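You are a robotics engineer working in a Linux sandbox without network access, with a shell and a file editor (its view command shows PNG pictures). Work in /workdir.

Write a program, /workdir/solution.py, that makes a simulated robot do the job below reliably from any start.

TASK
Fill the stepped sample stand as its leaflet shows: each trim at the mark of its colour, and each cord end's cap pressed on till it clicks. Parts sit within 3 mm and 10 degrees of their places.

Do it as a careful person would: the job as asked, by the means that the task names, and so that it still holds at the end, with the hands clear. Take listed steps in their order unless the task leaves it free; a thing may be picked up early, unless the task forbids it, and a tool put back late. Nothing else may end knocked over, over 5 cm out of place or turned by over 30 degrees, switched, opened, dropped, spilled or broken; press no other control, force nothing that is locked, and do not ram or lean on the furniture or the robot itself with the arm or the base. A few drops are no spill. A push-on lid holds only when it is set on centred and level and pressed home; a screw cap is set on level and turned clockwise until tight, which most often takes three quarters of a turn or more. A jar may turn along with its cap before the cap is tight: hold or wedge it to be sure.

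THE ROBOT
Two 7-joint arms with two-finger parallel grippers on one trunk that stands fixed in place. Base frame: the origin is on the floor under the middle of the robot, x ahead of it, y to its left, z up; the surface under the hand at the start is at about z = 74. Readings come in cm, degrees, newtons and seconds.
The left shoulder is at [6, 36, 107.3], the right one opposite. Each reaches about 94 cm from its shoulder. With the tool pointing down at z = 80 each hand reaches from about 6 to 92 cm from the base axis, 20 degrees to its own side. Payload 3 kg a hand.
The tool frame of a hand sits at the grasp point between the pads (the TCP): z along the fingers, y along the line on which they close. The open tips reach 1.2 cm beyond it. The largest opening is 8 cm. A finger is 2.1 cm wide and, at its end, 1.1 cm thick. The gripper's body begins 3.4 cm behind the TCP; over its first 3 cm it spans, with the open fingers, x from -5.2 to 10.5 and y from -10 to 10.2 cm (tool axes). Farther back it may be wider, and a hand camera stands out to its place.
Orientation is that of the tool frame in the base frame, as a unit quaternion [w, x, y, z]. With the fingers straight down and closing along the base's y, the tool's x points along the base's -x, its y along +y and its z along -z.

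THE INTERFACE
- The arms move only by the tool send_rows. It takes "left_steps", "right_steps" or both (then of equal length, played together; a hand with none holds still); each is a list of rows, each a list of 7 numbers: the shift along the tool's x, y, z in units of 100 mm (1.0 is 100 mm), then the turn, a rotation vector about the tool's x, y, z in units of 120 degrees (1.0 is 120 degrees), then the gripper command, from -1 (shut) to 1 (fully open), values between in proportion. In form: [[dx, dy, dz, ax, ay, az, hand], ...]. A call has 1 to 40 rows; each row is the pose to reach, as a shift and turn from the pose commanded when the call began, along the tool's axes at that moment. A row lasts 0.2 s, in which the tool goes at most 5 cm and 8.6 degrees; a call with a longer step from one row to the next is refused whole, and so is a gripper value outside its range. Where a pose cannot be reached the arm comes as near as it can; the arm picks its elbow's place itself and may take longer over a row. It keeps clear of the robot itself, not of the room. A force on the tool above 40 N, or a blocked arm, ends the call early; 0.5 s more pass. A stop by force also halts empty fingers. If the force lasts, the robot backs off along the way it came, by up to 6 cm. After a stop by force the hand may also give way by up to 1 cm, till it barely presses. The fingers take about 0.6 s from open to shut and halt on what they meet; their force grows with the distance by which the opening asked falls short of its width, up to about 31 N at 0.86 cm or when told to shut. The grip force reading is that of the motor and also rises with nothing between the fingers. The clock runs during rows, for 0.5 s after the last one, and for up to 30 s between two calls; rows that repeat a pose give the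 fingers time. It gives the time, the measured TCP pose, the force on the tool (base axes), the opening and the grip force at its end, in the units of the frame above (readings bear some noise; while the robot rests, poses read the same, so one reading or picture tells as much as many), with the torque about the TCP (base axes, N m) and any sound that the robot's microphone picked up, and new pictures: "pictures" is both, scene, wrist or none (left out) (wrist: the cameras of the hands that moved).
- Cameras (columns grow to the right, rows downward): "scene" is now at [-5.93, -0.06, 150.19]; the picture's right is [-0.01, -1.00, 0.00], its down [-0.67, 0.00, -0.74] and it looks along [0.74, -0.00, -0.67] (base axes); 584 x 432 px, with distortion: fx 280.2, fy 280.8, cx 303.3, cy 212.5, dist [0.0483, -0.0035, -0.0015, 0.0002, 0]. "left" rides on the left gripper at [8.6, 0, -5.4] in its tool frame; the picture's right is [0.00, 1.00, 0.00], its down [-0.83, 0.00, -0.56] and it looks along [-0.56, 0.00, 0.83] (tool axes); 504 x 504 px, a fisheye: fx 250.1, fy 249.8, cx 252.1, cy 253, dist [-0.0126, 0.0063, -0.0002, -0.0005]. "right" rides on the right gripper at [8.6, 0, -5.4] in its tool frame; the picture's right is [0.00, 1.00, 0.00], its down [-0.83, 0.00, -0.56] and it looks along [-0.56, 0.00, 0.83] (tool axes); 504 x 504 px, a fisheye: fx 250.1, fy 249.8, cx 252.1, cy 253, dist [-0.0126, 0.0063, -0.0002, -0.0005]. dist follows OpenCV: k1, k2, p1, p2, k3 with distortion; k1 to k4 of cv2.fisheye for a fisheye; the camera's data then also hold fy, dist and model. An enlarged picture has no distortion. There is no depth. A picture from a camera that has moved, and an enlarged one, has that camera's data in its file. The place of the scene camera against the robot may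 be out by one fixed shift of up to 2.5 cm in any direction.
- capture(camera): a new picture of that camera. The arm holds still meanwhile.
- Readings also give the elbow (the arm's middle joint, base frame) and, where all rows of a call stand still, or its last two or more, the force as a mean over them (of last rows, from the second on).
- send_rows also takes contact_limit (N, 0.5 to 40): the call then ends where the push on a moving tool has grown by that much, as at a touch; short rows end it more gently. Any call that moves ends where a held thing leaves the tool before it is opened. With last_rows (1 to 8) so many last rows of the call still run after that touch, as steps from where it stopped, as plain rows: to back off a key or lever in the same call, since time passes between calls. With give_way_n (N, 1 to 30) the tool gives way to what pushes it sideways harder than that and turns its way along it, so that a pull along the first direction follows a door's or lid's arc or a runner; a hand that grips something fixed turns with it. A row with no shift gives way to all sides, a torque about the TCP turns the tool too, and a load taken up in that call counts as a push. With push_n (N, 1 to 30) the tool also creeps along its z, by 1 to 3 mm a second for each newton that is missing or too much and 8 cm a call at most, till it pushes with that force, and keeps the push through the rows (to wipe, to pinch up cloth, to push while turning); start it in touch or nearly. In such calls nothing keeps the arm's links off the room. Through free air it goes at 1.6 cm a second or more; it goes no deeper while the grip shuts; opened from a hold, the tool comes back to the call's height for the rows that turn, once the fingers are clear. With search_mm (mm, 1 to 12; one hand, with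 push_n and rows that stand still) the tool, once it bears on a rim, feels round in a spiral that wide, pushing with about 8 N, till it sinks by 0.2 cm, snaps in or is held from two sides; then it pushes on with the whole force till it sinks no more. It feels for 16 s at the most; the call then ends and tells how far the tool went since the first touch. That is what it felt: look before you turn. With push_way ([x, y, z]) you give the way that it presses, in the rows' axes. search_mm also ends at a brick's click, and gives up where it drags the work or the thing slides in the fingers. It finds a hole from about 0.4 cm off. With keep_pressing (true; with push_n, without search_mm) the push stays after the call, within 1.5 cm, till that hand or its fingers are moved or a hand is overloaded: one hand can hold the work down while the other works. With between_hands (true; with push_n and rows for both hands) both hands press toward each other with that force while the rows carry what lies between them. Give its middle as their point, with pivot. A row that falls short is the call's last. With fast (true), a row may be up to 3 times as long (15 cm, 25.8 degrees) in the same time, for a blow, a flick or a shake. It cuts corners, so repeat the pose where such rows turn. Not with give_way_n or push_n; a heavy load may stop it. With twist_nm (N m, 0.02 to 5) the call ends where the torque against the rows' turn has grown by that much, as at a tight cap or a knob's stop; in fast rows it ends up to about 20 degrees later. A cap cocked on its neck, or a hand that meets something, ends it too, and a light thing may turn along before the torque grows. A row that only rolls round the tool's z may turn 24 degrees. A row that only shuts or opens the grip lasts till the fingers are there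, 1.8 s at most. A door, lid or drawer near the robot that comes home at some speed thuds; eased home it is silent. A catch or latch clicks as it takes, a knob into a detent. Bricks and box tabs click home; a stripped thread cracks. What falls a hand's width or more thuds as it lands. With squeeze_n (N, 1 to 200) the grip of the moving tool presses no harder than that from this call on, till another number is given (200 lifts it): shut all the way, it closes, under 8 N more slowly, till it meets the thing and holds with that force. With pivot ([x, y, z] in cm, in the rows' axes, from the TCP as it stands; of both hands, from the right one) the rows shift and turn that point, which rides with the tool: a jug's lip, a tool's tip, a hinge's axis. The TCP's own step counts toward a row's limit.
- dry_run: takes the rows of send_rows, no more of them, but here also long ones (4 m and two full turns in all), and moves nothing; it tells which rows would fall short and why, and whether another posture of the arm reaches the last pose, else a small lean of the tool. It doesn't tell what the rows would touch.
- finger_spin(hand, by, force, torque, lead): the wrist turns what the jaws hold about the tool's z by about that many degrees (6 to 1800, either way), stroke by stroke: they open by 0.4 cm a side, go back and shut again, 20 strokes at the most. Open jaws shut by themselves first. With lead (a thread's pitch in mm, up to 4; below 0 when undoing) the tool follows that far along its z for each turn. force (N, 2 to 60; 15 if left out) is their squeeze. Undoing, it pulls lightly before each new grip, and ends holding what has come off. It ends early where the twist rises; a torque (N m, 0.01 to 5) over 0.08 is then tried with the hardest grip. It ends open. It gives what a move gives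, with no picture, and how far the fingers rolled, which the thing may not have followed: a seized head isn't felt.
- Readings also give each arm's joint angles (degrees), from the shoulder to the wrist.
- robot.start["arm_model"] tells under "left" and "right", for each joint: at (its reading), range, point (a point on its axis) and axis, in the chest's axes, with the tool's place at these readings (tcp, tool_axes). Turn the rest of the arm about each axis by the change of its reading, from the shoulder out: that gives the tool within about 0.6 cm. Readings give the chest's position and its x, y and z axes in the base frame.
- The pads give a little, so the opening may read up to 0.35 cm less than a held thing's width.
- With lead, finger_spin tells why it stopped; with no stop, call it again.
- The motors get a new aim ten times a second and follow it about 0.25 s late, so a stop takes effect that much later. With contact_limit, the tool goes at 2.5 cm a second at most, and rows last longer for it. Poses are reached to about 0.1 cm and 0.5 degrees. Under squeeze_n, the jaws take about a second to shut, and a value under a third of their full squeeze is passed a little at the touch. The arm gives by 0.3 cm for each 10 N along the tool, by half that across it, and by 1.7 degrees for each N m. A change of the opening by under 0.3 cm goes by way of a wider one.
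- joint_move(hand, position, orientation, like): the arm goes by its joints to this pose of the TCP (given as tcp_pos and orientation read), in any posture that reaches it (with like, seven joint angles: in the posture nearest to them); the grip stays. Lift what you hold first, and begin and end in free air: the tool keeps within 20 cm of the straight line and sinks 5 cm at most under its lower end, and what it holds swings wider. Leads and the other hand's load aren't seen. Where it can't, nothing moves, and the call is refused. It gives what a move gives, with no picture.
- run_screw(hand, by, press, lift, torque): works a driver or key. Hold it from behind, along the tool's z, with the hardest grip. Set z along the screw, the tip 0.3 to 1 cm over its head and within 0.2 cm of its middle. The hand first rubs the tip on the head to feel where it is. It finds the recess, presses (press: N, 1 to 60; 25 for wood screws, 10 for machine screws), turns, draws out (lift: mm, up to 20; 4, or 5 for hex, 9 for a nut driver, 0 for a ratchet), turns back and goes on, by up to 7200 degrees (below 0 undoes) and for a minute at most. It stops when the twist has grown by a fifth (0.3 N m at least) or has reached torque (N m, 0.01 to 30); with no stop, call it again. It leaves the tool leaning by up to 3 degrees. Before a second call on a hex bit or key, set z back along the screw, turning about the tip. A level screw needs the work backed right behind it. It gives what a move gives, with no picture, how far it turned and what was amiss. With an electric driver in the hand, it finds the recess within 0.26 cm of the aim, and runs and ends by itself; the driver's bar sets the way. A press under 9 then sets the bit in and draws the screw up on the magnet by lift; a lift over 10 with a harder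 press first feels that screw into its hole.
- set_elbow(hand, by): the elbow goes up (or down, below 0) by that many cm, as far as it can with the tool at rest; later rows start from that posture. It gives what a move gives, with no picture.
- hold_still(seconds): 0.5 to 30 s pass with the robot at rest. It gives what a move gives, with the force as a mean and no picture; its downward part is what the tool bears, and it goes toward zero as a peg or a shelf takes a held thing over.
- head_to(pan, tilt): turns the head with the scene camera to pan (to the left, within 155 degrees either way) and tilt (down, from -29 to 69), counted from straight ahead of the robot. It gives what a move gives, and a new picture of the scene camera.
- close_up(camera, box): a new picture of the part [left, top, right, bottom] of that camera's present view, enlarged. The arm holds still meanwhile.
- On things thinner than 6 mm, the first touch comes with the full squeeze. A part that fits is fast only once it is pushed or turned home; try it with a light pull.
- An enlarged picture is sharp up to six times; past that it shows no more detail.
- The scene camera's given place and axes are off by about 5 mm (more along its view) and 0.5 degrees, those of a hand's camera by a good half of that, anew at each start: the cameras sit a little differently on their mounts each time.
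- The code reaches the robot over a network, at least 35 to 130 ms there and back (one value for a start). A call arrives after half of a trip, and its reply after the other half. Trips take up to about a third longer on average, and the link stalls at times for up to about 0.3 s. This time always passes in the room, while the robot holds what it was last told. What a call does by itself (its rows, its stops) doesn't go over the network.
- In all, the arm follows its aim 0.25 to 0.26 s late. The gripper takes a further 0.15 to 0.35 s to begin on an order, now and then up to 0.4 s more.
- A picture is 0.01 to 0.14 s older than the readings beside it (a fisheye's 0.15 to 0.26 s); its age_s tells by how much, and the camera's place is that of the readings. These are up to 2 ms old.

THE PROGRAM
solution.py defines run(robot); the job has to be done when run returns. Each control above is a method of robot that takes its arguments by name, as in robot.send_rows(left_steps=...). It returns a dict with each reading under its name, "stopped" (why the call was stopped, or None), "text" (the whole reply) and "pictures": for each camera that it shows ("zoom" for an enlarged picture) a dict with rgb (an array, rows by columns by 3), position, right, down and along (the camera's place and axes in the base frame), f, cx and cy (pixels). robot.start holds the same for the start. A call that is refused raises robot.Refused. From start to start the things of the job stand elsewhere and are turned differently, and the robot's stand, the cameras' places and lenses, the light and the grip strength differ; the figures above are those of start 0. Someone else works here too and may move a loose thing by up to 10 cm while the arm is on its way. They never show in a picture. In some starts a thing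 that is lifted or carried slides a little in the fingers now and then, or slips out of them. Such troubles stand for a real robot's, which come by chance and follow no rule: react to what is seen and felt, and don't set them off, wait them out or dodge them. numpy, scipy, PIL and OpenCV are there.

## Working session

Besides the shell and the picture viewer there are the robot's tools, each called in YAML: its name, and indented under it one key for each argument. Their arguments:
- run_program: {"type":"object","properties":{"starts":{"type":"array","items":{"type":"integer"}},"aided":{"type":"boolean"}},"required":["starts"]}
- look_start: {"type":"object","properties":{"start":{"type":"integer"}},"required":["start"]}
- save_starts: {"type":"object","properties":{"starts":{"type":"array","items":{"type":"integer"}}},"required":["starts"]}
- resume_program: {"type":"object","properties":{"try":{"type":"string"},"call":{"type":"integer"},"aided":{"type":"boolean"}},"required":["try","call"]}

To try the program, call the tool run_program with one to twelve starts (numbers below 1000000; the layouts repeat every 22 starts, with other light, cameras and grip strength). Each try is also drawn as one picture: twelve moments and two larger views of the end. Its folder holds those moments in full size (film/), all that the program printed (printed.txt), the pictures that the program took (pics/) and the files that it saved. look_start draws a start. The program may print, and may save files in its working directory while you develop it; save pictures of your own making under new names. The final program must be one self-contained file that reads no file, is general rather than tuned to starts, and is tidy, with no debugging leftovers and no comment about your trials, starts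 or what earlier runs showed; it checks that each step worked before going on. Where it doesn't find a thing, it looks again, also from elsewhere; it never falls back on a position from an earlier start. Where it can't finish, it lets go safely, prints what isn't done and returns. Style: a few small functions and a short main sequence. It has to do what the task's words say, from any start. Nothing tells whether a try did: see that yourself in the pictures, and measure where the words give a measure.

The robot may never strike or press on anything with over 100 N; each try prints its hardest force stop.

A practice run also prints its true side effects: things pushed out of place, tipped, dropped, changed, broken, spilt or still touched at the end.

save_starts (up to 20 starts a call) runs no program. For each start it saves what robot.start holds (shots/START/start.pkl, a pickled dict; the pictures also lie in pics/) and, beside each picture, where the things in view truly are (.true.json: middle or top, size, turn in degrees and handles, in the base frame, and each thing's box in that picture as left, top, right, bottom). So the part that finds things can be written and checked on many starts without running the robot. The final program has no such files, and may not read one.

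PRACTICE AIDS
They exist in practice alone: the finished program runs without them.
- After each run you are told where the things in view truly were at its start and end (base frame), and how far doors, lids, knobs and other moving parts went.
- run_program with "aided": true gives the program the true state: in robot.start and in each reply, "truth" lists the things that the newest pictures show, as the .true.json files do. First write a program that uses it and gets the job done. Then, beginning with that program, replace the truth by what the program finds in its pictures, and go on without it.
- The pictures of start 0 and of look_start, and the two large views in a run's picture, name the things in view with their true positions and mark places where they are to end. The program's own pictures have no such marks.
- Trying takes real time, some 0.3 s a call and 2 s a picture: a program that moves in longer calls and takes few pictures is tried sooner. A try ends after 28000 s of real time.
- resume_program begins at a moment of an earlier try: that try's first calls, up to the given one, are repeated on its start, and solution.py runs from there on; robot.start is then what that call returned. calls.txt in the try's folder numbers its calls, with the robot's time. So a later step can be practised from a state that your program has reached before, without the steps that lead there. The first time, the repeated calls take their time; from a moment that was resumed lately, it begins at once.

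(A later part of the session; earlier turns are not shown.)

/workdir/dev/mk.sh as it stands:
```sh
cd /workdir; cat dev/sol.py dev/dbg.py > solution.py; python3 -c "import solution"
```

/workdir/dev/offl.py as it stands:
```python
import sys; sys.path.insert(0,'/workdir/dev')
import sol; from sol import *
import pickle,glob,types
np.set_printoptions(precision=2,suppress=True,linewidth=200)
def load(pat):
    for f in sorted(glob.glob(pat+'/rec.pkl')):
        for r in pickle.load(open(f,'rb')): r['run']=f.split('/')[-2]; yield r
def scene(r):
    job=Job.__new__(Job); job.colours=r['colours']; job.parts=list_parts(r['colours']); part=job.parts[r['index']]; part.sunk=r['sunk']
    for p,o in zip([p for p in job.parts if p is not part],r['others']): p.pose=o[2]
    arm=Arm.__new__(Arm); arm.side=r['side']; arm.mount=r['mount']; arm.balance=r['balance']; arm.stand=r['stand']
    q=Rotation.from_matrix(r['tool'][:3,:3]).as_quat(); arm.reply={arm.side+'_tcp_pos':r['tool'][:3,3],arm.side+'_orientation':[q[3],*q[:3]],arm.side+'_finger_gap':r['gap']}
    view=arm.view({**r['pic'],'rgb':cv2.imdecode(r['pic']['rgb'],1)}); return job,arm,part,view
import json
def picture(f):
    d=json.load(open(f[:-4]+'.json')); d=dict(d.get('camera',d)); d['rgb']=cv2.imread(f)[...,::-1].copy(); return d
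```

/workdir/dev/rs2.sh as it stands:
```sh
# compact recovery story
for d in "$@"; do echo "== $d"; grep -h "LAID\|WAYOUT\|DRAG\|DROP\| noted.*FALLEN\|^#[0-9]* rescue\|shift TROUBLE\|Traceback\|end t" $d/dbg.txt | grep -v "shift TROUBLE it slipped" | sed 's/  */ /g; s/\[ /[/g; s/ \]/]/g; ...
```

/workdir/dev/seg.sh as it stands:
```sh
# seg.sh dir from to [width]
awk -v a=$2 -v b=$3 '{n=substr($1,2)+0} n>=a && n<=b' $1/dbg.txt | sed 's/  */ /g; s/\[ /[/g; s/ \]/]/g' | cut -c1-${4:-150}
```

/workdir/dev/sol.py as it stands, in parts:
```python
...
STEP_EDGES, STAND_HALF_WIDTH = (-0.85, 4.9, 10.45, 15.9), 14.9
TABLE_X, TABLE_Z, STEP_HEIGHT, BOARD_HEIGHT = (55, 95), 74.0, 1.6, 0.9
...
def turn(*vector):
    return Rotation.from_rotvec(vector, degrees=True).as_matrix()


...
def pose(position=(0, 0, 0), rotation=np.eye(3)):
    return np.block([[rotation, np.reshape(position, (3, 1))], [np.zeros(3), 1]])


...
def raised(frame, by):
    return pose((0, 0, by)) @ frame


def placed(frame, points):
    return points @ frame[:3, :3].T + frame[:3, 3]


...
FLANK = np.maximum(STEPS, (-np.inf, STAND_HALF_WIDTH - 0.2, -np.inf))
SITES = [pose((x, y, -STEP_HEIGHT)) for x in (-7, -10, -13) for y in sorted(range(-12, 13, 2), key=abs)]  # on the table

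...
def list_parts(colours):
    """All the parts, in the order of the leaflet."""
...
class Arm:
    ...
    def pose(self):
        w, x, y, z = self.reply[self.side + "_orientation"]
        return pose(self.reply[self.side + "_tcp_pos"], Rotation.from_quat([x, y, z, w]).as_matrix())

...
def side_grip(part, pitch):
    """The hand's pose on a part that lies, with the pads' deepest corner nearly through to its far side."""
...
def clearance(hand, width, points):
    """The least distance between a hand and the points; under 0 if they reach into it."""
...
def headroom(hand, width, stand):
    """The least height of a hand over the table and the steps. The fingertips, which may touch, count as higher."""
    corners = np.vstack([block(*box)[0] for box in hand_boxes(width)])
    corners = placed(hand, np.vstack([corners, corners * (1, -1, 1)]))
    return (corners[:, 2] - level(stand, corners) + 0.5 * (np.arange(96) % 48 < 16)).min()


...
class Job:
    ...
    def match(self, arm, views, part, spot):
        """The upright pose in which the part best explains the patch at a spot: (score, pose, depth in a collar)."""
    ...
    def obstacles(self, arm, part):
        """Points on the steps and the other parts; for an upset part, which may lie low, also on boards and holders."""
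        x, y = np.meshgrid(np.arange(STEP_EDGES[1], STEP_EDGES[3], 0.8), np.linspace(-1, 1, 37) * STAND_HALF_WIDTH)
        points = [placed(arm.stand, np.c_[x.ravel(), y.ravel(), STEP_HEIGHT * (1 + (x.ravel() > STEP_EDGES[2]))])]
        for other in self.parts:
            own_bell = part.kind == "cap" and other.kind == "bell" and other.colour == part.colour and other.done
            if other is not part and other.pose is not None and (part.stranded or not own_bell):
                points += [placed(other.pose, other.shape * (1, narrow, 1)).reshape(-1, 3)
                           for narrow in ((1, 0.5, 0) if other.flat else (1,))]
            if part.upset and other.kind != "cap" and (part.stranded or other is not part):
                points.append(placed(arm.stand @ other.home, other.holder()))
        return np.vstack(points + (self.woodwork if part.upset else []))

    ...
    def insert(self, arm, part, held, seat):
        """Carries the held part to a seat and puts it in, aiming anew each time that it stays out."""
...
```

```bash
cd /workdir; W=150 sh dev/rs2.sh runs/038_start3 runs/038_start6 runs/038_start12; grep -n "blue bell\|DROP\|TROUBLE" runs/038_start3/dbg.txt | cut -c1-190 | head -50
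```

```text
== runs/038_start3
#346 DROP blue bell 0.95 [74.97 7.21 84.31]
#374 rescue blue bell 0.97 left span 2.2 pitch 59 to [5.75 0. 1.6] up 1.0 -0
#624 DROP green bead 0.28 [67.8 -4.22 83.41]
#986 end t 1275.6 real 1068
== runs/038_start6
#144 rescue red D-ring 0.05 left span 3.6 pitch 142 to PINCH yaw -40 down 52
#157 LAID red D-ring [61.9 9.77 75.81] gap 3.38
#223 rescue red D-ring 0.28 left span 3.5 pitch 59 to [10.8 0. 3.2] up 1.0 -0
#234 !! the fingers did not get round it
#266 rescue red D-ring 0.28 left span 3.5 pitch 59 to [10.8 -0. 3.2] up 1.0 -0
#277 !! the fingers did not get round it
#303 rescue red D-ring 0.28 left span 3.5 pitch 59 to [10.8 0. 3.2] up 1.0 0
#314 !! the fingers did not get round it
#346 rescue red D-ring 0.06 left span 3.5 pitch 59 to [10.8 0. 3.2] up 1.0 -0
#357 !! the fingers did not get round it
#389 rescue red D-ring 0.68 left span 3.2 pitch 90 to [-7. 6. -1.35] up 0.0 180
#432 rescue red D-ring 0.28 left span 3.5 pitch 59 to [10.8 0. 3.2] up 1.0 0
#577 DROP red bell 0.81 [76.03 5.35 84.13]
#713 DROP red cap 0.98 [74.35 13.43 83.83]
#797 !! it is no longer where it was
#827 DROP orange bead 0.76 [73.18 -0.77 83.61]
#989 end t 1387.7 real 1290
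== runs/038_start12
#272 DROP blue bell 0.94 [75.2 7.56 84.18]
#352 rescue blue bell 0.97 right span 2.2 pitch 59 to [5.75 -10. 1.6] up 1.0 -0
#452 DROP red cap 0.70 [75.13 1.47 84.09]
#564 DROP orange bead 0.86 [73.29 -4.96 81.93]
#616 rescue orange bead 0.78 right span 2.3 pitch 90 to [-7. 0. -0.45] up 0.0 180
#656 rescue orange bead 0.83 right span 2.3 pitch 59 to [-0. -8. 0.] up 1.0 0
#665 !! it is no longer where it was
#708 rescue orange bead 0.20 right span 2.3 pitch 59 to [0. -8. 0.] up 1.0 -0
#829 end t 1182.8 real 1090
14:#44    noted blue bell 0.87 [ 86.47 -26.61  76.06] tilt 0 az 0 hd -0 sunk 0.6 
187:#334 route blue bell 0.59 right span 2.2 pitch 36 cam +1 from [ 86.47 -26.61  74.71] 0 to [2.23 7.4  0.  ] up 1.0 38 t 498.4
188:#338    look blue bell sc 0.92 d [-0.1  -0.05  0.  ] [0. 0. 0.] at [ 86.37 -26.66  74.71] gap 3.43
193:#346 DROP blue bell 0.95 [74.97  7.21 84.31]
194:#348 shift TROUBLE it slipped out
196:#356    anyway 2 blue bell 0.29 [89.18 -1.57 79.62] tilt 155 az -18 hd 35 sunk 0.0
197:#356 survey blue bell [83  9] 9 t 535.5
200:#362    anyway 2 blue bell 0.90 [60.52  0.71 75.04] tilt 85 az 179 hd 179 sunk 0.0
204:#374    anyway 3 blue bell 0.91 [60.42  0.73 75.02] tilt 80 az 180 hd 180 sunk 0.0
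205:#374    noted blue bell 0.91 [60.42  0.73 75.02] tilt 80 az 180 hd 180 sunk 0.0 FALLEN
206:#374 survey blue bell [68  2] 9 t 554.8
207:#374 rescue blue bell 0.97 left span 2.2 pitch 59 cam +1 from [61.75  0.72 74.8 ] 180 to [5.75 0.   1.6 ] up 1.0 -0 t 554.8
210:#381    look blue bell sc 0.94 d [ 0.02 -0.02  0.1 ] [0. 0. 0.] at [61.65  0.74 74.8 ] gap 3.36
217:#392 set_down TROUBLE it slipped out
218:#394 shift TROUBLE it slipped out
220:#400 survey blue bell [83  9] 9 t 598.7
221:#408 survey blue bell [83 -7] 9 t 608.9
224:#416 survey blue bell [68  2] 9 t 620.0
225:#424 survey blue bell [ 68 -12] 9 t 629.8
226:#432 survey blue bell [68 16] 9 t 639.3
227:#440 survey blue bell [ 86 -27] 9 t 647.1
228:#448 survey blue bell [86 31] 9 t 655.5
229:#456 survey blue bell [ 72 -27] 9 t 663.0
230:#464 survey blue bell [72 31] 9 t 671.0
231:#472 survey blue bell [ 70 -44] 9 t 677.5
232:#480 survey blue bell [70 50] 9 t 684.0
233:#486 survey blue bell [83  9] 3 t 691.4
234:#494    anyway 2 blue bell 0.13 [66.43 -0.78 73.53] tilt 147 az 164 hd 68 sunk 0.0
235:#494 survey blue bell [83 -7] 3 t 701.0
236:#502 survey blue bell [68  2] 3 t 713.2
237:#510 survey blue bell [ 68 -12] 3 t 722.4
238:#518 survey blue bell [68 16] 3 t 732.0
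239:#526 survey blue bell [ 86 -27] 3 t 740.1
240:#534 survey blue bell [86 31] 3 t 749.2
241:#542 survey blue bell [ 72 -27] 3 t 756.8
242:#550 survey blue bell [72 31] 3 t 765.2
243:#558 survey blue bell [ 70 -44] 3 t 772.0
244:#566 survey blue bell [70 50] 3 t 778.9
275:#624 DROP green bead 0.28 [67.8  -4.22 83.41]
276:#626 shift TROUBLE it slipped out
346:#770    anyway 2 blue bell 0.20 [90.16 -2.17 77.52] tilt 29 az 163 hd -129 sunk 0.0
347:#770 survey blue bell [83  9] 9 t 1056.0
348:#778    anyway 2 blue bell 0.22 [89.83  0.57 78.08] tilt 34 az -130 hd -124 sunk 0.0
349:#778 survey blue bell [83 -7] 9 t 1066.6
350:#786 survey blue bell [68  2] 9 t 1078.7
351:#794 survey blue bell [ 68 -12] 9 t 1087.9
352:#802 survey blue bell [68 16] 9 t 1097.7
353:#810 survey blue bell [ 86 -27] 9 t 1105.8
354:#818 survey blue bell [86 31] 9 t 1114.4
355:#826 survey blue bell [ 72 -27] 9 t 1122.0
```

```bash
cd /workdir; sed -n 205,220p runs/038_start3/dbg.txt | cut -c1-220; sed -n 378,398p runs/038_start3/calls.txt | cut -c1-200; ls runs/038_start3/pics | sed -n 1,400p | awk -F_ '$1>=372 && $1<=400' | tr '\n' ' '; echo; sh dev/seg.sh runs/038_start6 200 400 200 | head -90
```

```text
#374    noted blue bell 0.91 [60.42  0.73 75.02] tilt 80 az 180 hd 180 sunk 0.0 FALLEN
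#374 survey blue bell [68  2] 9 t 554.8
#374 rescue blue bell 0.97 left span 2.2 pitch 59 cam +1 from [61.75  0.72 74.8 ] 180 to [5.75 0.   1.6 ] up 1.0 -0 t 554.8
#374    no go left [49.33 12.45 85.71] [59.53  0.76 79.55] turn 179 [  -2   14   29  141  -22   23 -133] 
#377    UNWIND left [59.53  0.76 79.55] 180 -> [59.53  0.74 95.  ] [ 26  20   7 112 -10  40  42]
#381    look blue bell sc 0.94 d [ 0.02 -0.02  0.1 ] [0. 0. 0.] at [61.65  0.74 74.8 ] gap 3.36
#383    guard True [-0.09  0.03 -0.01]
#384    guard True [ 0.   -0.03  0.02]
#385    grip 2.05 [59.42  0.75 75.78] F [ 0.2 -0.5 -0.2] [ 41  42 -10 114 -34   5  69]
#386    no go left [59.5   0.73 76.95] [80.19  1.89 81.64] turn 178 [ 41  40 -10 115 -33   6  68] 
#389    stop right ft hand): the held thing left the tool; cmd is now the measured one ['heard: thud, thud, thud, thud'] [ 62.3  -44.13  95.12] F [ 0.5  0.4 -0.6] gap 8.0
#389    UNWIND left [80.19  1.89 81.64] 0 -> [63.36  1.04 94.86] [ 19  25  11 104  -2  42 -15]
#392 set_down TROUBLE it slipped out
#394 shift TROUBLE it slipped out
#400    noted green bead 0.85 [65.5  -5.41 75.08] tilt 0 az 0 hd -0 sunk 0.0 
#400 survey blue bell [83  9] 9 t 598.7
378 565.5 s dry_run
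379 568.7 s send_rows
380 568.8 s capture
381 568.9 s close_up
382 569.8 s send_rows
383 573.2 s send_rows
384 575.6 s send_rows
385 577.2 s send_rows
386 579.6 s send_rows
387 579.8 s dry_run
388 581.8 s send_rows
389 584.6 s joint_move
390 584.7 s dry_run
391 589.8 s send_rows
392 591.1 s send_rows
393 593.0 s send_rows
394 594.4 s send_rows
395 594.5 s dry_run
396 596.5 s send_rows
397 596.5 s capture
398 596.7 s dry_run
377_right.json 377_right.png 378_zoom.json 378_zoom.png 381_right.json 381_right.png 382_zoom.json 382_zoom.png 398_left.json 398_left.png 
#205 look blue D-ring sc 0.86 d [0.09 0.02 0.] [0. 0. -0.6] at [83.17 2.34 77.18] gap 5.4
#207 guard True [-0.03 -0.07 0.03]
#208 guard True [-0.02 0.09 -0.17]
#209 grip 4.1 [82.88 2.39 79.56] F [0.1 -0.9 0.6] [47 76 -36 63 -25 6 -105]
#213 stand [-0.02 0.05 0.01] -0.24 5
#214 held blue D-ring sc 0.89 d [-0.06 0.02 0.] [0.2 0.7 -0.1] at [85.33 -0.64 80.94] gap 4.1
#216 guard True [-0.07 -0.08 0.17]
#217 stop right row 18 (right hand): F limit [] [88.38 -0.56 81.08] F [-1. 0. 1.3] gap 4.1
#217 LOWER blue D-ring True [0.07 0.03 0.01] F [-1. 0. 1.3] [] [35 83 -28 42 -22 13 -117]
#222 stand [0.01 -0.04 0.01] -0.11 12
#223 look blue D-ring sc 0.87 d [0.03 0.01 0.] [0. 0. -0.1] at [88.61 -0.62 78.69] gap 5.12
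#223 rescue red D-ring 0.28 left span 3.5 pitch 59 cam +1 from [62.06 9.59 74.26] -1 to [10.8 0. 3.2] up 1.0 -0 t 336.0
#229 look red D-ring sc 0.94 d [0. 0.02 0.06] [0.5 -0. -0.] at [62.13 9.61 74.26] gap 4.71
#231 guard True [0.07 0.29 0.04]
#232 stop left row 6 (left hand): F limit [] [63.12 9.51 76.12] F [-0.5 0. 0.5] gap 4.71
#234 shift TROUBLE the fingers did not get round it
#240 noted orange slider 0.88 [77. 29.38 76.33] tilt 0 az 0 hd 33 sunk 0.6 
#240 noted green bead 0.92 [61.46 1.37 75.08] tilt 0 az 0 hd -0 sunk 0.0 
#240 unnoted orange bead 0.56 [77.43 29.62 74.88]
#240 noted orange bead 0.89 [68.05 15.01 75.08] tilt 0 az 0 hd -0 sunk 0.0 
#240 anyway 2 red D-ring 0.89 [63.44 9.58 74.31] tilt 89 az -1 hd -1 sunk 0.0
#243 stand NOT SEEN
#247 stand [-0.02 -0.05 0.02] -0.11 6
#251 stand NOT SEEN
#252 anyway 3 red D-ring 0.90 [63.43 9.56 74.28] tilt 90 az -1 hd -1 sunk 0.0
#252 noted red D-ring 0.90 [63.43 9.56 74.28] tilt 90 az -1 hd -1 sunk 0.0 FALLEN
#252 survey red D-ring [68 16] 9 t 371.9
#258 noted purple slider 0.83 [68.49 32.8 76.33] tilt 0 az 0 hd 34 sunk 0.6 
#258 survey purple slider [72 31] 9 t 381.4
#266 noted purple bead 0.89 [69.39 -7.46 74.98] tilt 0 az 0 hd -0 sunk 0.0 
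#266 survey purple bead [68 -12] 9 t 388.9
#266 rescue red D-ring 0.28 left span 3.5 pitch 59 cam +1 from [62.05 9.59 74.27] -1 to [10.8 -0. 3.2] up 1.0 -0 t 388.9
#272 look red D-ring sc 0.93 d [0. 0.02 0.09] [0.4 -0. -0.] at [62.14 9.61 74.27] gap 4.7
#274 guard True [-0.13 0.13 -0.]
#275 stop left row 8 (left hand): F limit [] [63.14 9.57 76.12] F [-0.4 -0.5 -0.1] gap 4.7
#277 shift TROUBLE the fingers did not get round it
#283 noted orange slider 0.88 [77.02 29.42 76.33] tilt 0 az 0 hd 34 sunk 0.6 
#283 noted purple slider 0.87 [68.49 32.8 76.33] tilt 0 az 0 hd 32 sunk 0.6 
#283 noted green bead 0.93 [61.47 1.38 75.08] tilt 0 az 0 hd -0 sunk 0.0 
#283 unnoted orange bead 0.56 [77.43 29.68 74.88]
#283 noted orange bead 0.89 [68.06 15.03 75.08] tilt 0 az 0 hd -0 sunk 0.0 
#283 anyway 2 red D-ring 0.89 [63.45 9.59 74.33] tilt 89 az -1 hd -1 sunk 0.0
#286 stand NOT SEEN
#290 stand [0.03 0.02 0.02] -0.09 6
#294 stand NOT SEEN
#295 anyway 3 red D-ring 0.90 [63.44 9.56 74.28] tilt 90 az -1 hd -1 sunk 0.0
#295 noted red D-ring 0.90 [63.44 9.56 74.28] tilt 90 az -1 hd -1 sunk 0.0 FALLEN
#295 survey red D-ring [68 16] 9 t 425.4
#303 noted purple bead 0.89 [69.38 -7.42 74.98] tilt 0 az 0 hd -0 sunk 0.0 
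#303 survey purple bead [68 -12] 9 t 438.5
#303 rescue red D-ring 0.28 left span 3.5 pitch 59 cam +1 from [62.06 9.59 74.28] -1 to [10.8 0. 3.2] up 1.0 0 t 438.5
#309 look red D-ring sc 0.92 d [0. 0.01 0.12] [-0.1 0. -0.] at [62.18 9.59 74.28] gap 4.68
#311 guard True [-0.04 -0.03 -0.07]
#312 stop left row 7 (left hand): F limit [] [63.2 9.49 76.2] F [-0.3 0.2 1.4] gap 4.68
#314 shift TROUBLE the fingers did not get round it
#320 noted orange slider 0.89 [76.99 29.4 76.33] tilt 0 az 0 hd 33 sunk 0.6 
#320 noted green bead 0.92 [61.45 1.38 75.08] tilt 0 az 0 hd -0 sunk 0.0 
#320 unnoted orange bead 0.55 [77.42 29.63 74.88]
#320 noted orange bead 0.89 [68.03 15.03 75.08] tilt 0 az 0 hd -0 sunk 0.0 
#320 anyway 2 red D-ring 0.89 [63.43 9.59 74.33] tilt 88 az -1 hd -1 sunk 0.0
#323 stand NOT SEEN
#327 stand [-0.03 -0.04 -0.] -0.12 6
#331 stand NOT SEEN
#332 anyway 3 red D-ring 0.91 [63.43 9.57 74.29] tilt 90 az -1 hd -1 sunk 0.0
#332 noted red D-ring 0.91 [63.43 9.57 74.29] tilt 90 az -1 hd -1 sunk 0.0 FALLEN
#332 survey red D-ring [68 16] 9 t 474.4
#338 noted purple slider 0.84 [68.47 32.78 76.33] tilt 0 az 0 hd 34 sunk 0.6 
#338 survey purple slider [72 31] 9 t 483.7
#346 noted purple bead 0.90 [69.41 -7.43 74.98] tilt 0 az 0 hd -0 sunk 0.0 
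#346 survey purple bead [68 -12] 9 t 491.1
#346 rescue red D-ring 0.06 left span 3.5 pitch 59 cam +1 from [62.05 9.6 74.29] -1 to [10.8 0. 3.2] up 1.0 -0 t 491.1
#352 look red D-ring sc 0.94 d [0. 0.03 0.11] [0.8 -0. -0.] at [62.16 9.62 74.29] gap 4.7
#354 guard True [0.05 -0.06 -0.03]
#355 stop left row 9 (left hand): F limit [] [63. 9.76 76.03] F [-1.5 0.2 0.2] gap 4.7
#357 shift TROUBLE the fingers did not get round it
#363 noted orange slider 0.89 [77.02 29.41 76.33] tilt 0 az 0 hd 33 sunk 0.6 
#363 noted green bead 0.93 [61.47 1.37 75.08] tilt 0 az 0 hd -0 sunk 0.0 
#363 unnoted orange bead 0.56 [77.44 29.62 74.88]
#363 noted orange bead 0.90 [68.05 15.02 75.08] tilt 0 az 0 hd -0 sunk 0.0 
#363 anyway 2 red D-ring 0.90 [63.44 9.59 74.3] tilt 90 az -2 hd -2 sunk 0.0
#363 anyway 2 red D-ring 0.29 [56.17 11.81 80.56] tilt 132 az -82 hd -108 sunk 0.0
#366 stand NOT SEEN
#370 stand [0.03 0.03 -0.] -0.10 5
#374 stand NOT SEEN
#375 anyway 3 red D-ring 0.92 [63.44 9.57 74.29] tilt 90 az -1 hd -1 sunk 0.0
#375 noted red D-ring 0.92 [63.44 9.57 74.29] tilt 90 az -1 hd -1 sunk 0.0 FALLEN
#375 survey red D-ring [68 16] 9 t 529.7
#381 noted purple slider 0.82 [68.48 32.77 76.33] tilt 0 az 0 hd 34 sunk 0.6 
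#381 survey purple slider [72 31] 9 t 539.3
#389 noted purple bead 0.89 [69.4 -7.44 74.98] tilt 0 az 0 hd -0 sunk 0.0 
```

```bash
cd /workdir; cat > /tmp/g.py <<'E'
import sys; sys.path.insert(0,'dev')
from sol import *
cols=["red"]*13
P=list_parts(cols); p=P[1]
stand=pose((75.05,1.75,75.6))
frame=pose((62.13,9.61,74.26),turn(0,90,0))
hand=frame@side_grip(p,59)
print('tcp',hand[:3,3].round(2))
edge=placed(stand,np.c_[np.full(75,STEP_EDGES[0]),np.linspace(-14.9,14.9,75),np.zeros(75)])
for up in (0,.25,.5,.75,1): print(up,'clear of front edge %.2f'%clearance(raised(hand,up),4.7,edge),'headroom %.2f'%headroom(raised(hand,up),4.7,stand))
E
python /tmp/g.py
echo; echo "slips in joint moves / all joint moves while holding:"
for d in runs/0[23]*; do [ -f $d/dbg.txt ] && grep -B1 -H "UNWIND" $d/dbg.txt | grep "left the tool" | cut -c1-170; done
echo; for d in runs/*_start3 runs/*_start25 runs/*_start47 runs/*_start69; do echo $d $(grep -c "slipped" $d/printed.txt) $(grep -c DROP $d/dbg.txt 2>/dev/null); done
```

```text
tcp [63.09  9.61 75.68]
0 clear of front edge -0.23 headroom 0.61
0.25 clear of front edge -0.10 headroom 0.86
0.5 clear of front edge 0.02 headroom 1.11
0.75 clear of front edge 0.15 headroom 1.36
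1 clear of front edge 0.29 headroom 1.61

slips in joint moves / all joint moves while holding:
runs/033_start5/dbg.txt-#411    stop right ft hand): the held thing left the tool; cmd is now the measured one ['heard: thud'] [ 61.66 -44.07  94.5 ] F [-0.1 -3.   0.5] g
runs/038_start3/dbg.txt-#389    stop right ft hand): the held thing left the tool; cmd is now the measured one ['heard: thud, thud, thud, thud'] [ 62.3  -44.13  95.12] F 

runs/009_start3 0
runs/011_start3 0 0
runs/012_start3 0 0
runs/014_start3 0 0
runs/015_start3 1 0
runs/016_start3 0 0
runs/020_start3 0 0
runs/021_start3 3 3
runs/024_start3 3 3
runs/028_start3 4 4
runs/031_start3 0 0
runs/033_start3 4 4
runs/034_start3 4 4
runs/038_start3 3 2
runs/023_start25 0 0
runs/035_start47 0 0
runs/037_start69 0 0
```

View /workdir/runs/038_start3/pics/382_zoom.png

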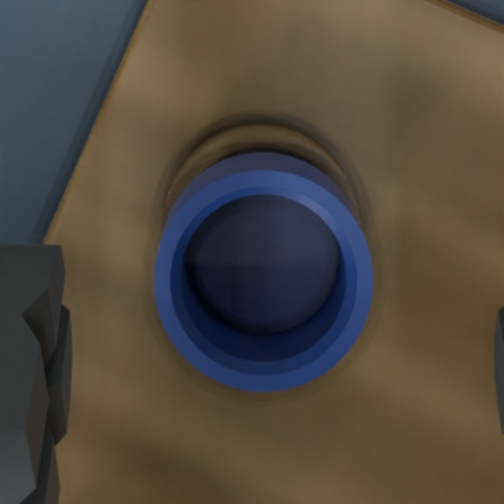

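```bash
cd /workdir; cat > /tmp/c.py <<'E'
import glob,re
tot={}
for f in sorted(glob.glob('runs/0[23]*/dbg.txt')):
    L=open(f).read().splitlines(); held=False; part=None
    for i,l in enumerate(L):
        m=re.match(r'#\d+ (rescue|route) (\w+) ([\w-]+)',l)
        if m: part=m.group(3); held=False; kind=m.group(1)
        if ' grip ' in l and float(l.split()[2])>0.2: held=True; gap=l.split()[2]
        if any(k in l for k in('SETDOWN','LOWER','LAID','TROUBLE')): held=False
        if held and 'UNWIND' in l:
            lost='left the tool' in L[i-1]; t=tot.setdefault(part,[0,0]); t[0]+=1; t[1]+=lost
            if lost: print(f,part,gap)
print(tot)
tot={}
for f in sorted(glob.glob('runs/03[1-8]*/dbg.txt')):
    L=open(f).read().splitlines()
    for i,l in enumerate(L):
        if 'left the tool' in l:
            prev=[x for x in L[:i] if re.match(r'#\d+ (rescue|route) ',x)][-1]
            g=[x for x in L[:i] if ' grip ' in x][-1]
            print(f[5:17],' '.join(prev.split()[1:4]),'gap',g.split()[2],'calls after grip',int(l.split()[0][1:])-int(g.split()[0][1:]),re.findall(r"\[[^\]]*\]",l)[:2])
E
python /tmp/c.py; sed -n 1,60p dev/tplan.py | head -40
```

```text
runs/033_start5/dbg.txt D-ring 2.91
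runs/038_start3/dbg.txt bell 2.05
{'bell': [14, 1], 'bead': [8, 0], 'cap': [14, 0], 'D-ring': [47, 1], 'slider': [54, 0]}
032_start13/ route purple bead gap 2.16 calls after grip 3 ['[]', '[ 74.79 -10.58  80.49]']
032_start13/ route purple bead gap 2.16 calls after grip 3 []
032_start13/ route purple bead gap 2.16 calls after grip 5 []
032_start15/ route orange slider gap 3.44 calls after grip 3 ['[]', '[80.69 10.69 81.91]']
032_start15/ route orange slider gap 3.44 calls after grip 3 []
032_start15/ route orange slider gap 3.44 calls after grip 5 []
033_start16/ route red cap gap 2.02 calls after grip 3 ['[]', '[ 69.1  -12.32  83.86]']
033_start16/ route red cap gap 2.02 calls after grip 3 []
033_start16/ route red cap gap 2.02 calls after grip 5 []
033_start5/d rescue black D-ring gap 2.91 calls after grip 4 ["['heard: thud']", '[ 61.66 -44.07  94.5 ]']
035_start45/ route red D-ring gap 3.42 calls after grip 3 ['[]', '[85.66  6.42 83.17]']
035_start45/ route red D-ring gap 3.42 calls after grip 3 []
035_start45/ route red D-ring gap 3.42 calls after grip 5 []
035_start47/ route yellow bell gap 2.13 calls after grip 12 ['[]', '[75.62  4.4  79.59]']
035_start47/ route yellow bell gap 2.13 calls after grip 12 []
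035_start47/ route yellow bell gap 2.13 calls after grip 12 []
035_start47/ route yellow bell gap 2.13 calls after grip 14 []
035_start51/ route blue D-ring gap 4.07 calls after grip 12 ["['heard: thud']", '[86.14 -0.73 83.71]']
035_start51/ route blue D-ring gap 4.07 calls after grip 12 []
035_start51/ route blue D-ring gap 4.07 calls after grip 12 []
035_start51/ route blue D-ring gap 4.07 calls after grip 14 []
036_start5/d route blue D-ring gap 4.13 calls after grip 3 ['[]', '[84.95 -0.39 83.75]']
036_start5/d route blue D-ring gap 4.13 calls after grip 3 []
036_start5/d route blue D-ring gap 4.13 calls after grip 5 []
037_start60/ route green D-ring gap 4.92 calls after grip 3 ['[]', '[80.3  -6.39 82.18]']
037_start60/ route green D-ring gap 4.92 calls after grip 3 []
037_start60/ route green D-ring gap 4.92 calls after grip 5 []
038_start3/d rescue blue bell gap 2.05 calls after grip 4 ["['heard: thud, thud, thud, thud']", '[ 62.3  -44.13  95.12]']
from offl import *
import time
class R: start={s+k:v for s in('left','right') for k,v in (('_tcp_pos',[60,0,90]),('_orientation',[0,1,0,0]))}
cols='black red blue green orange purple yellow red blue yellow green orange purple'.split()
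def world():
    job=Job(R()); job.colours=cols; job.parts=list_parts(cols)
    for a in job.arms: a.stand=pose((75,1.8,75.5))
    P=[(67.8,25.7),(74.7,36.5),(82.3,31.3),(65,32.8),(77.5,29.4),(69.9,34.6),(79.6,38.4),(80.9,-34.7),(83.7,-24.7),(82.3,-29.7),(76.2,-27.9),(74.7,-32.9),(77.6,-22.9),(67.4,-11.2),(67.9,-3.3),(64.3,1.5)]
    for p,xy in zip(job.parts,P): p.pose=pose((*xy,73.9 if p.kind=='bead' else 74.8))@spun(21*p.flat)
    return job
def show(tag,p,r,t): print(tag,p,'%.2f'%r[0],r[1].side,'p %.0f'%np.degrees(np.arctan2(r[2][0,2],-r[2][2,2])),'cam %+d'%np.sign(-r[2][1,1]),'yaw %.0f'%heading(r[3]@r[2]@spun(180)),'to',r[4][:3,3],'%.2f'%r[4][2,2],'%.1fs'%(time.time()-t))
if __name__=='__main__':
  job=world()
  for k in (0,3,6,7,13):
    t=time.time(); show('route',job.parts[k],job.route(job.parts[k]),t)
  for k in (0,4,7,10,13):
    for where,yaw,tilt in ((None,0,90),(None,100,90),((66,8),180,90),(None,0,180)):
        job=world(); p=job.parts[k]
        if tilt==180 and p.kind not in('bell','cap'): continue
        xy=p.pose[:2,3] if where is None else where; z=p.pose[2,3] if where is None else 73.9
        F=pose((*xy,0),turn(0,0,yaw)@turn(0,tilt,0))@pose(-p.middle); p.pose=raised(F,z-placed(F,p.shape)[...,2].min()); p.stranded=True
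        t=time.time(); show('resc %s %d %d'%(where,yaw,tilt),p,job.rescue_route(p),t)
```

```bash
cd /workdir; (cd dev; python tplan.py | sed 's/ [0-9.]*s$//' > /tmp/a.txt); python - <<'E'
import sys; sys.path.insert(0,'dev')
s=open('dev/sol.py').read()
old='''        x, y = np.meshgrid(np.arange(STEP_EDGES[1], STEP_EDGES[3], 0.8), np.linspace(-1, 1, 37) * STAND_HALF_WIDTH)
        points = [placed(arm.stand, np.c_[x.ravel(), y.ravel(), STEP_HEIGHT * (1 + (x.ravel() > STEP_EDGES[2]))])]
'''
new='''        points = [placed(arm.stand, TREADS)]
'''
assert s.count(old)==1; s=s.replace(old,new)
old='''SITES = [pose('''
new='''TREADS = np.array([(x, y, STEP_HEIGHT * np.searchsorted(STEP_EDGES[1:], x, "right"))
                   for x in (STEP_EDGES[0], *np.arange(STEP_EDGES[1], STEP_EDGES[3], 0.8))
                   for y in np.linspace(-1, 1, 37) * STAND_HALF_WIDTH])  # the front edge and the upper steps
SITES = [pose('''
assert s.count(old)==1; s=s.replace(old,new)
open('dev/sol.py','w').write(s)
E
cd dev; python -c "
from sol import *
print(np.unique(TREADS[:,[0,2]],axis=0).round(2).tolist())"; python tplan.py | sed 's/ [0-9.]*s$//' > /tmp/b.txt; diff /tmp/a.txt /tmp/b.txt; wc -l /tmp/b.txt; head -5 /tmp/b.txt
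```

```text
[[-0.85, 0.0], [4.9, 1.6], [5.7, 1.6], [6.5, 1.6], [7.3, 1.6], [8.1, 1.6], [8.9, 1.6], [9.7, 1.6], [10.5, 3.2], [11.3, 3.2], [12.1, 3.2], [12.9, 3.2], [13.7, 3.2], [14.5, 3.2], [15.3, 3.2]]
8c8
< resc (66, 8) 180 90 black D-ring 0.61 left p 59 cam +1 yaw 180 to [-0.5  8.   0. ] 1.00
---
> resc (66, 8) 180 90 black D-ring 0.28 left p 59 cam +1 yaw 180 to [10.8  0.   3.2] 1.00
17,18c17,18
< resc None 100 90 red cap 1.00 right p 59 cam +1 yaw 100 to [0. 6. 0.] 1.00
< resc (66, 8) 180 90 red cap 0.98 left p 59 cam +1 yaw 180 to [0. 6. 0.] 1.00
---
> resc None 100 90 red cap 0.88 right p 59 cam +1 yaw 100 to [0. 4. 0.] 1.00
> resc (66, 8) 180 90 red cap 0.86 left p 59 cam +1 yaw 180 to [0. 4. 0.] 1.00
22 /tmp/b.txt
route black D-ring 0.95 left p 26 cam +1 yaw 21 to [13.62 11.    3.2 ] 1.00
route green D-ring 0.84 left p 48 cam +1 yaw 21 to [ 8.12 -8.4   1.6 ] 1.00
route yellow slider 0.45 left p 40 cam +1 yaw 21 to [ 8.12 -8.4   1.6 ] 1.00
route red bell 0.91 right p 40 cam +1 yaw 0 to [ 2.23 12.2   0.  ] 1.00
route green bead 0.98 right p 24 cam +1 yaw 0 to [ 2.28 -2.6   0.  ] 1.00
```

```bash
cd /workdir; cp dev/sol.py dev/sol_v11.py; sh dev/mk.sh; awk 'length>120' dev/sol.py | wc -l; wc -l solution.py
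```

```text
0
1319 solution.py
```

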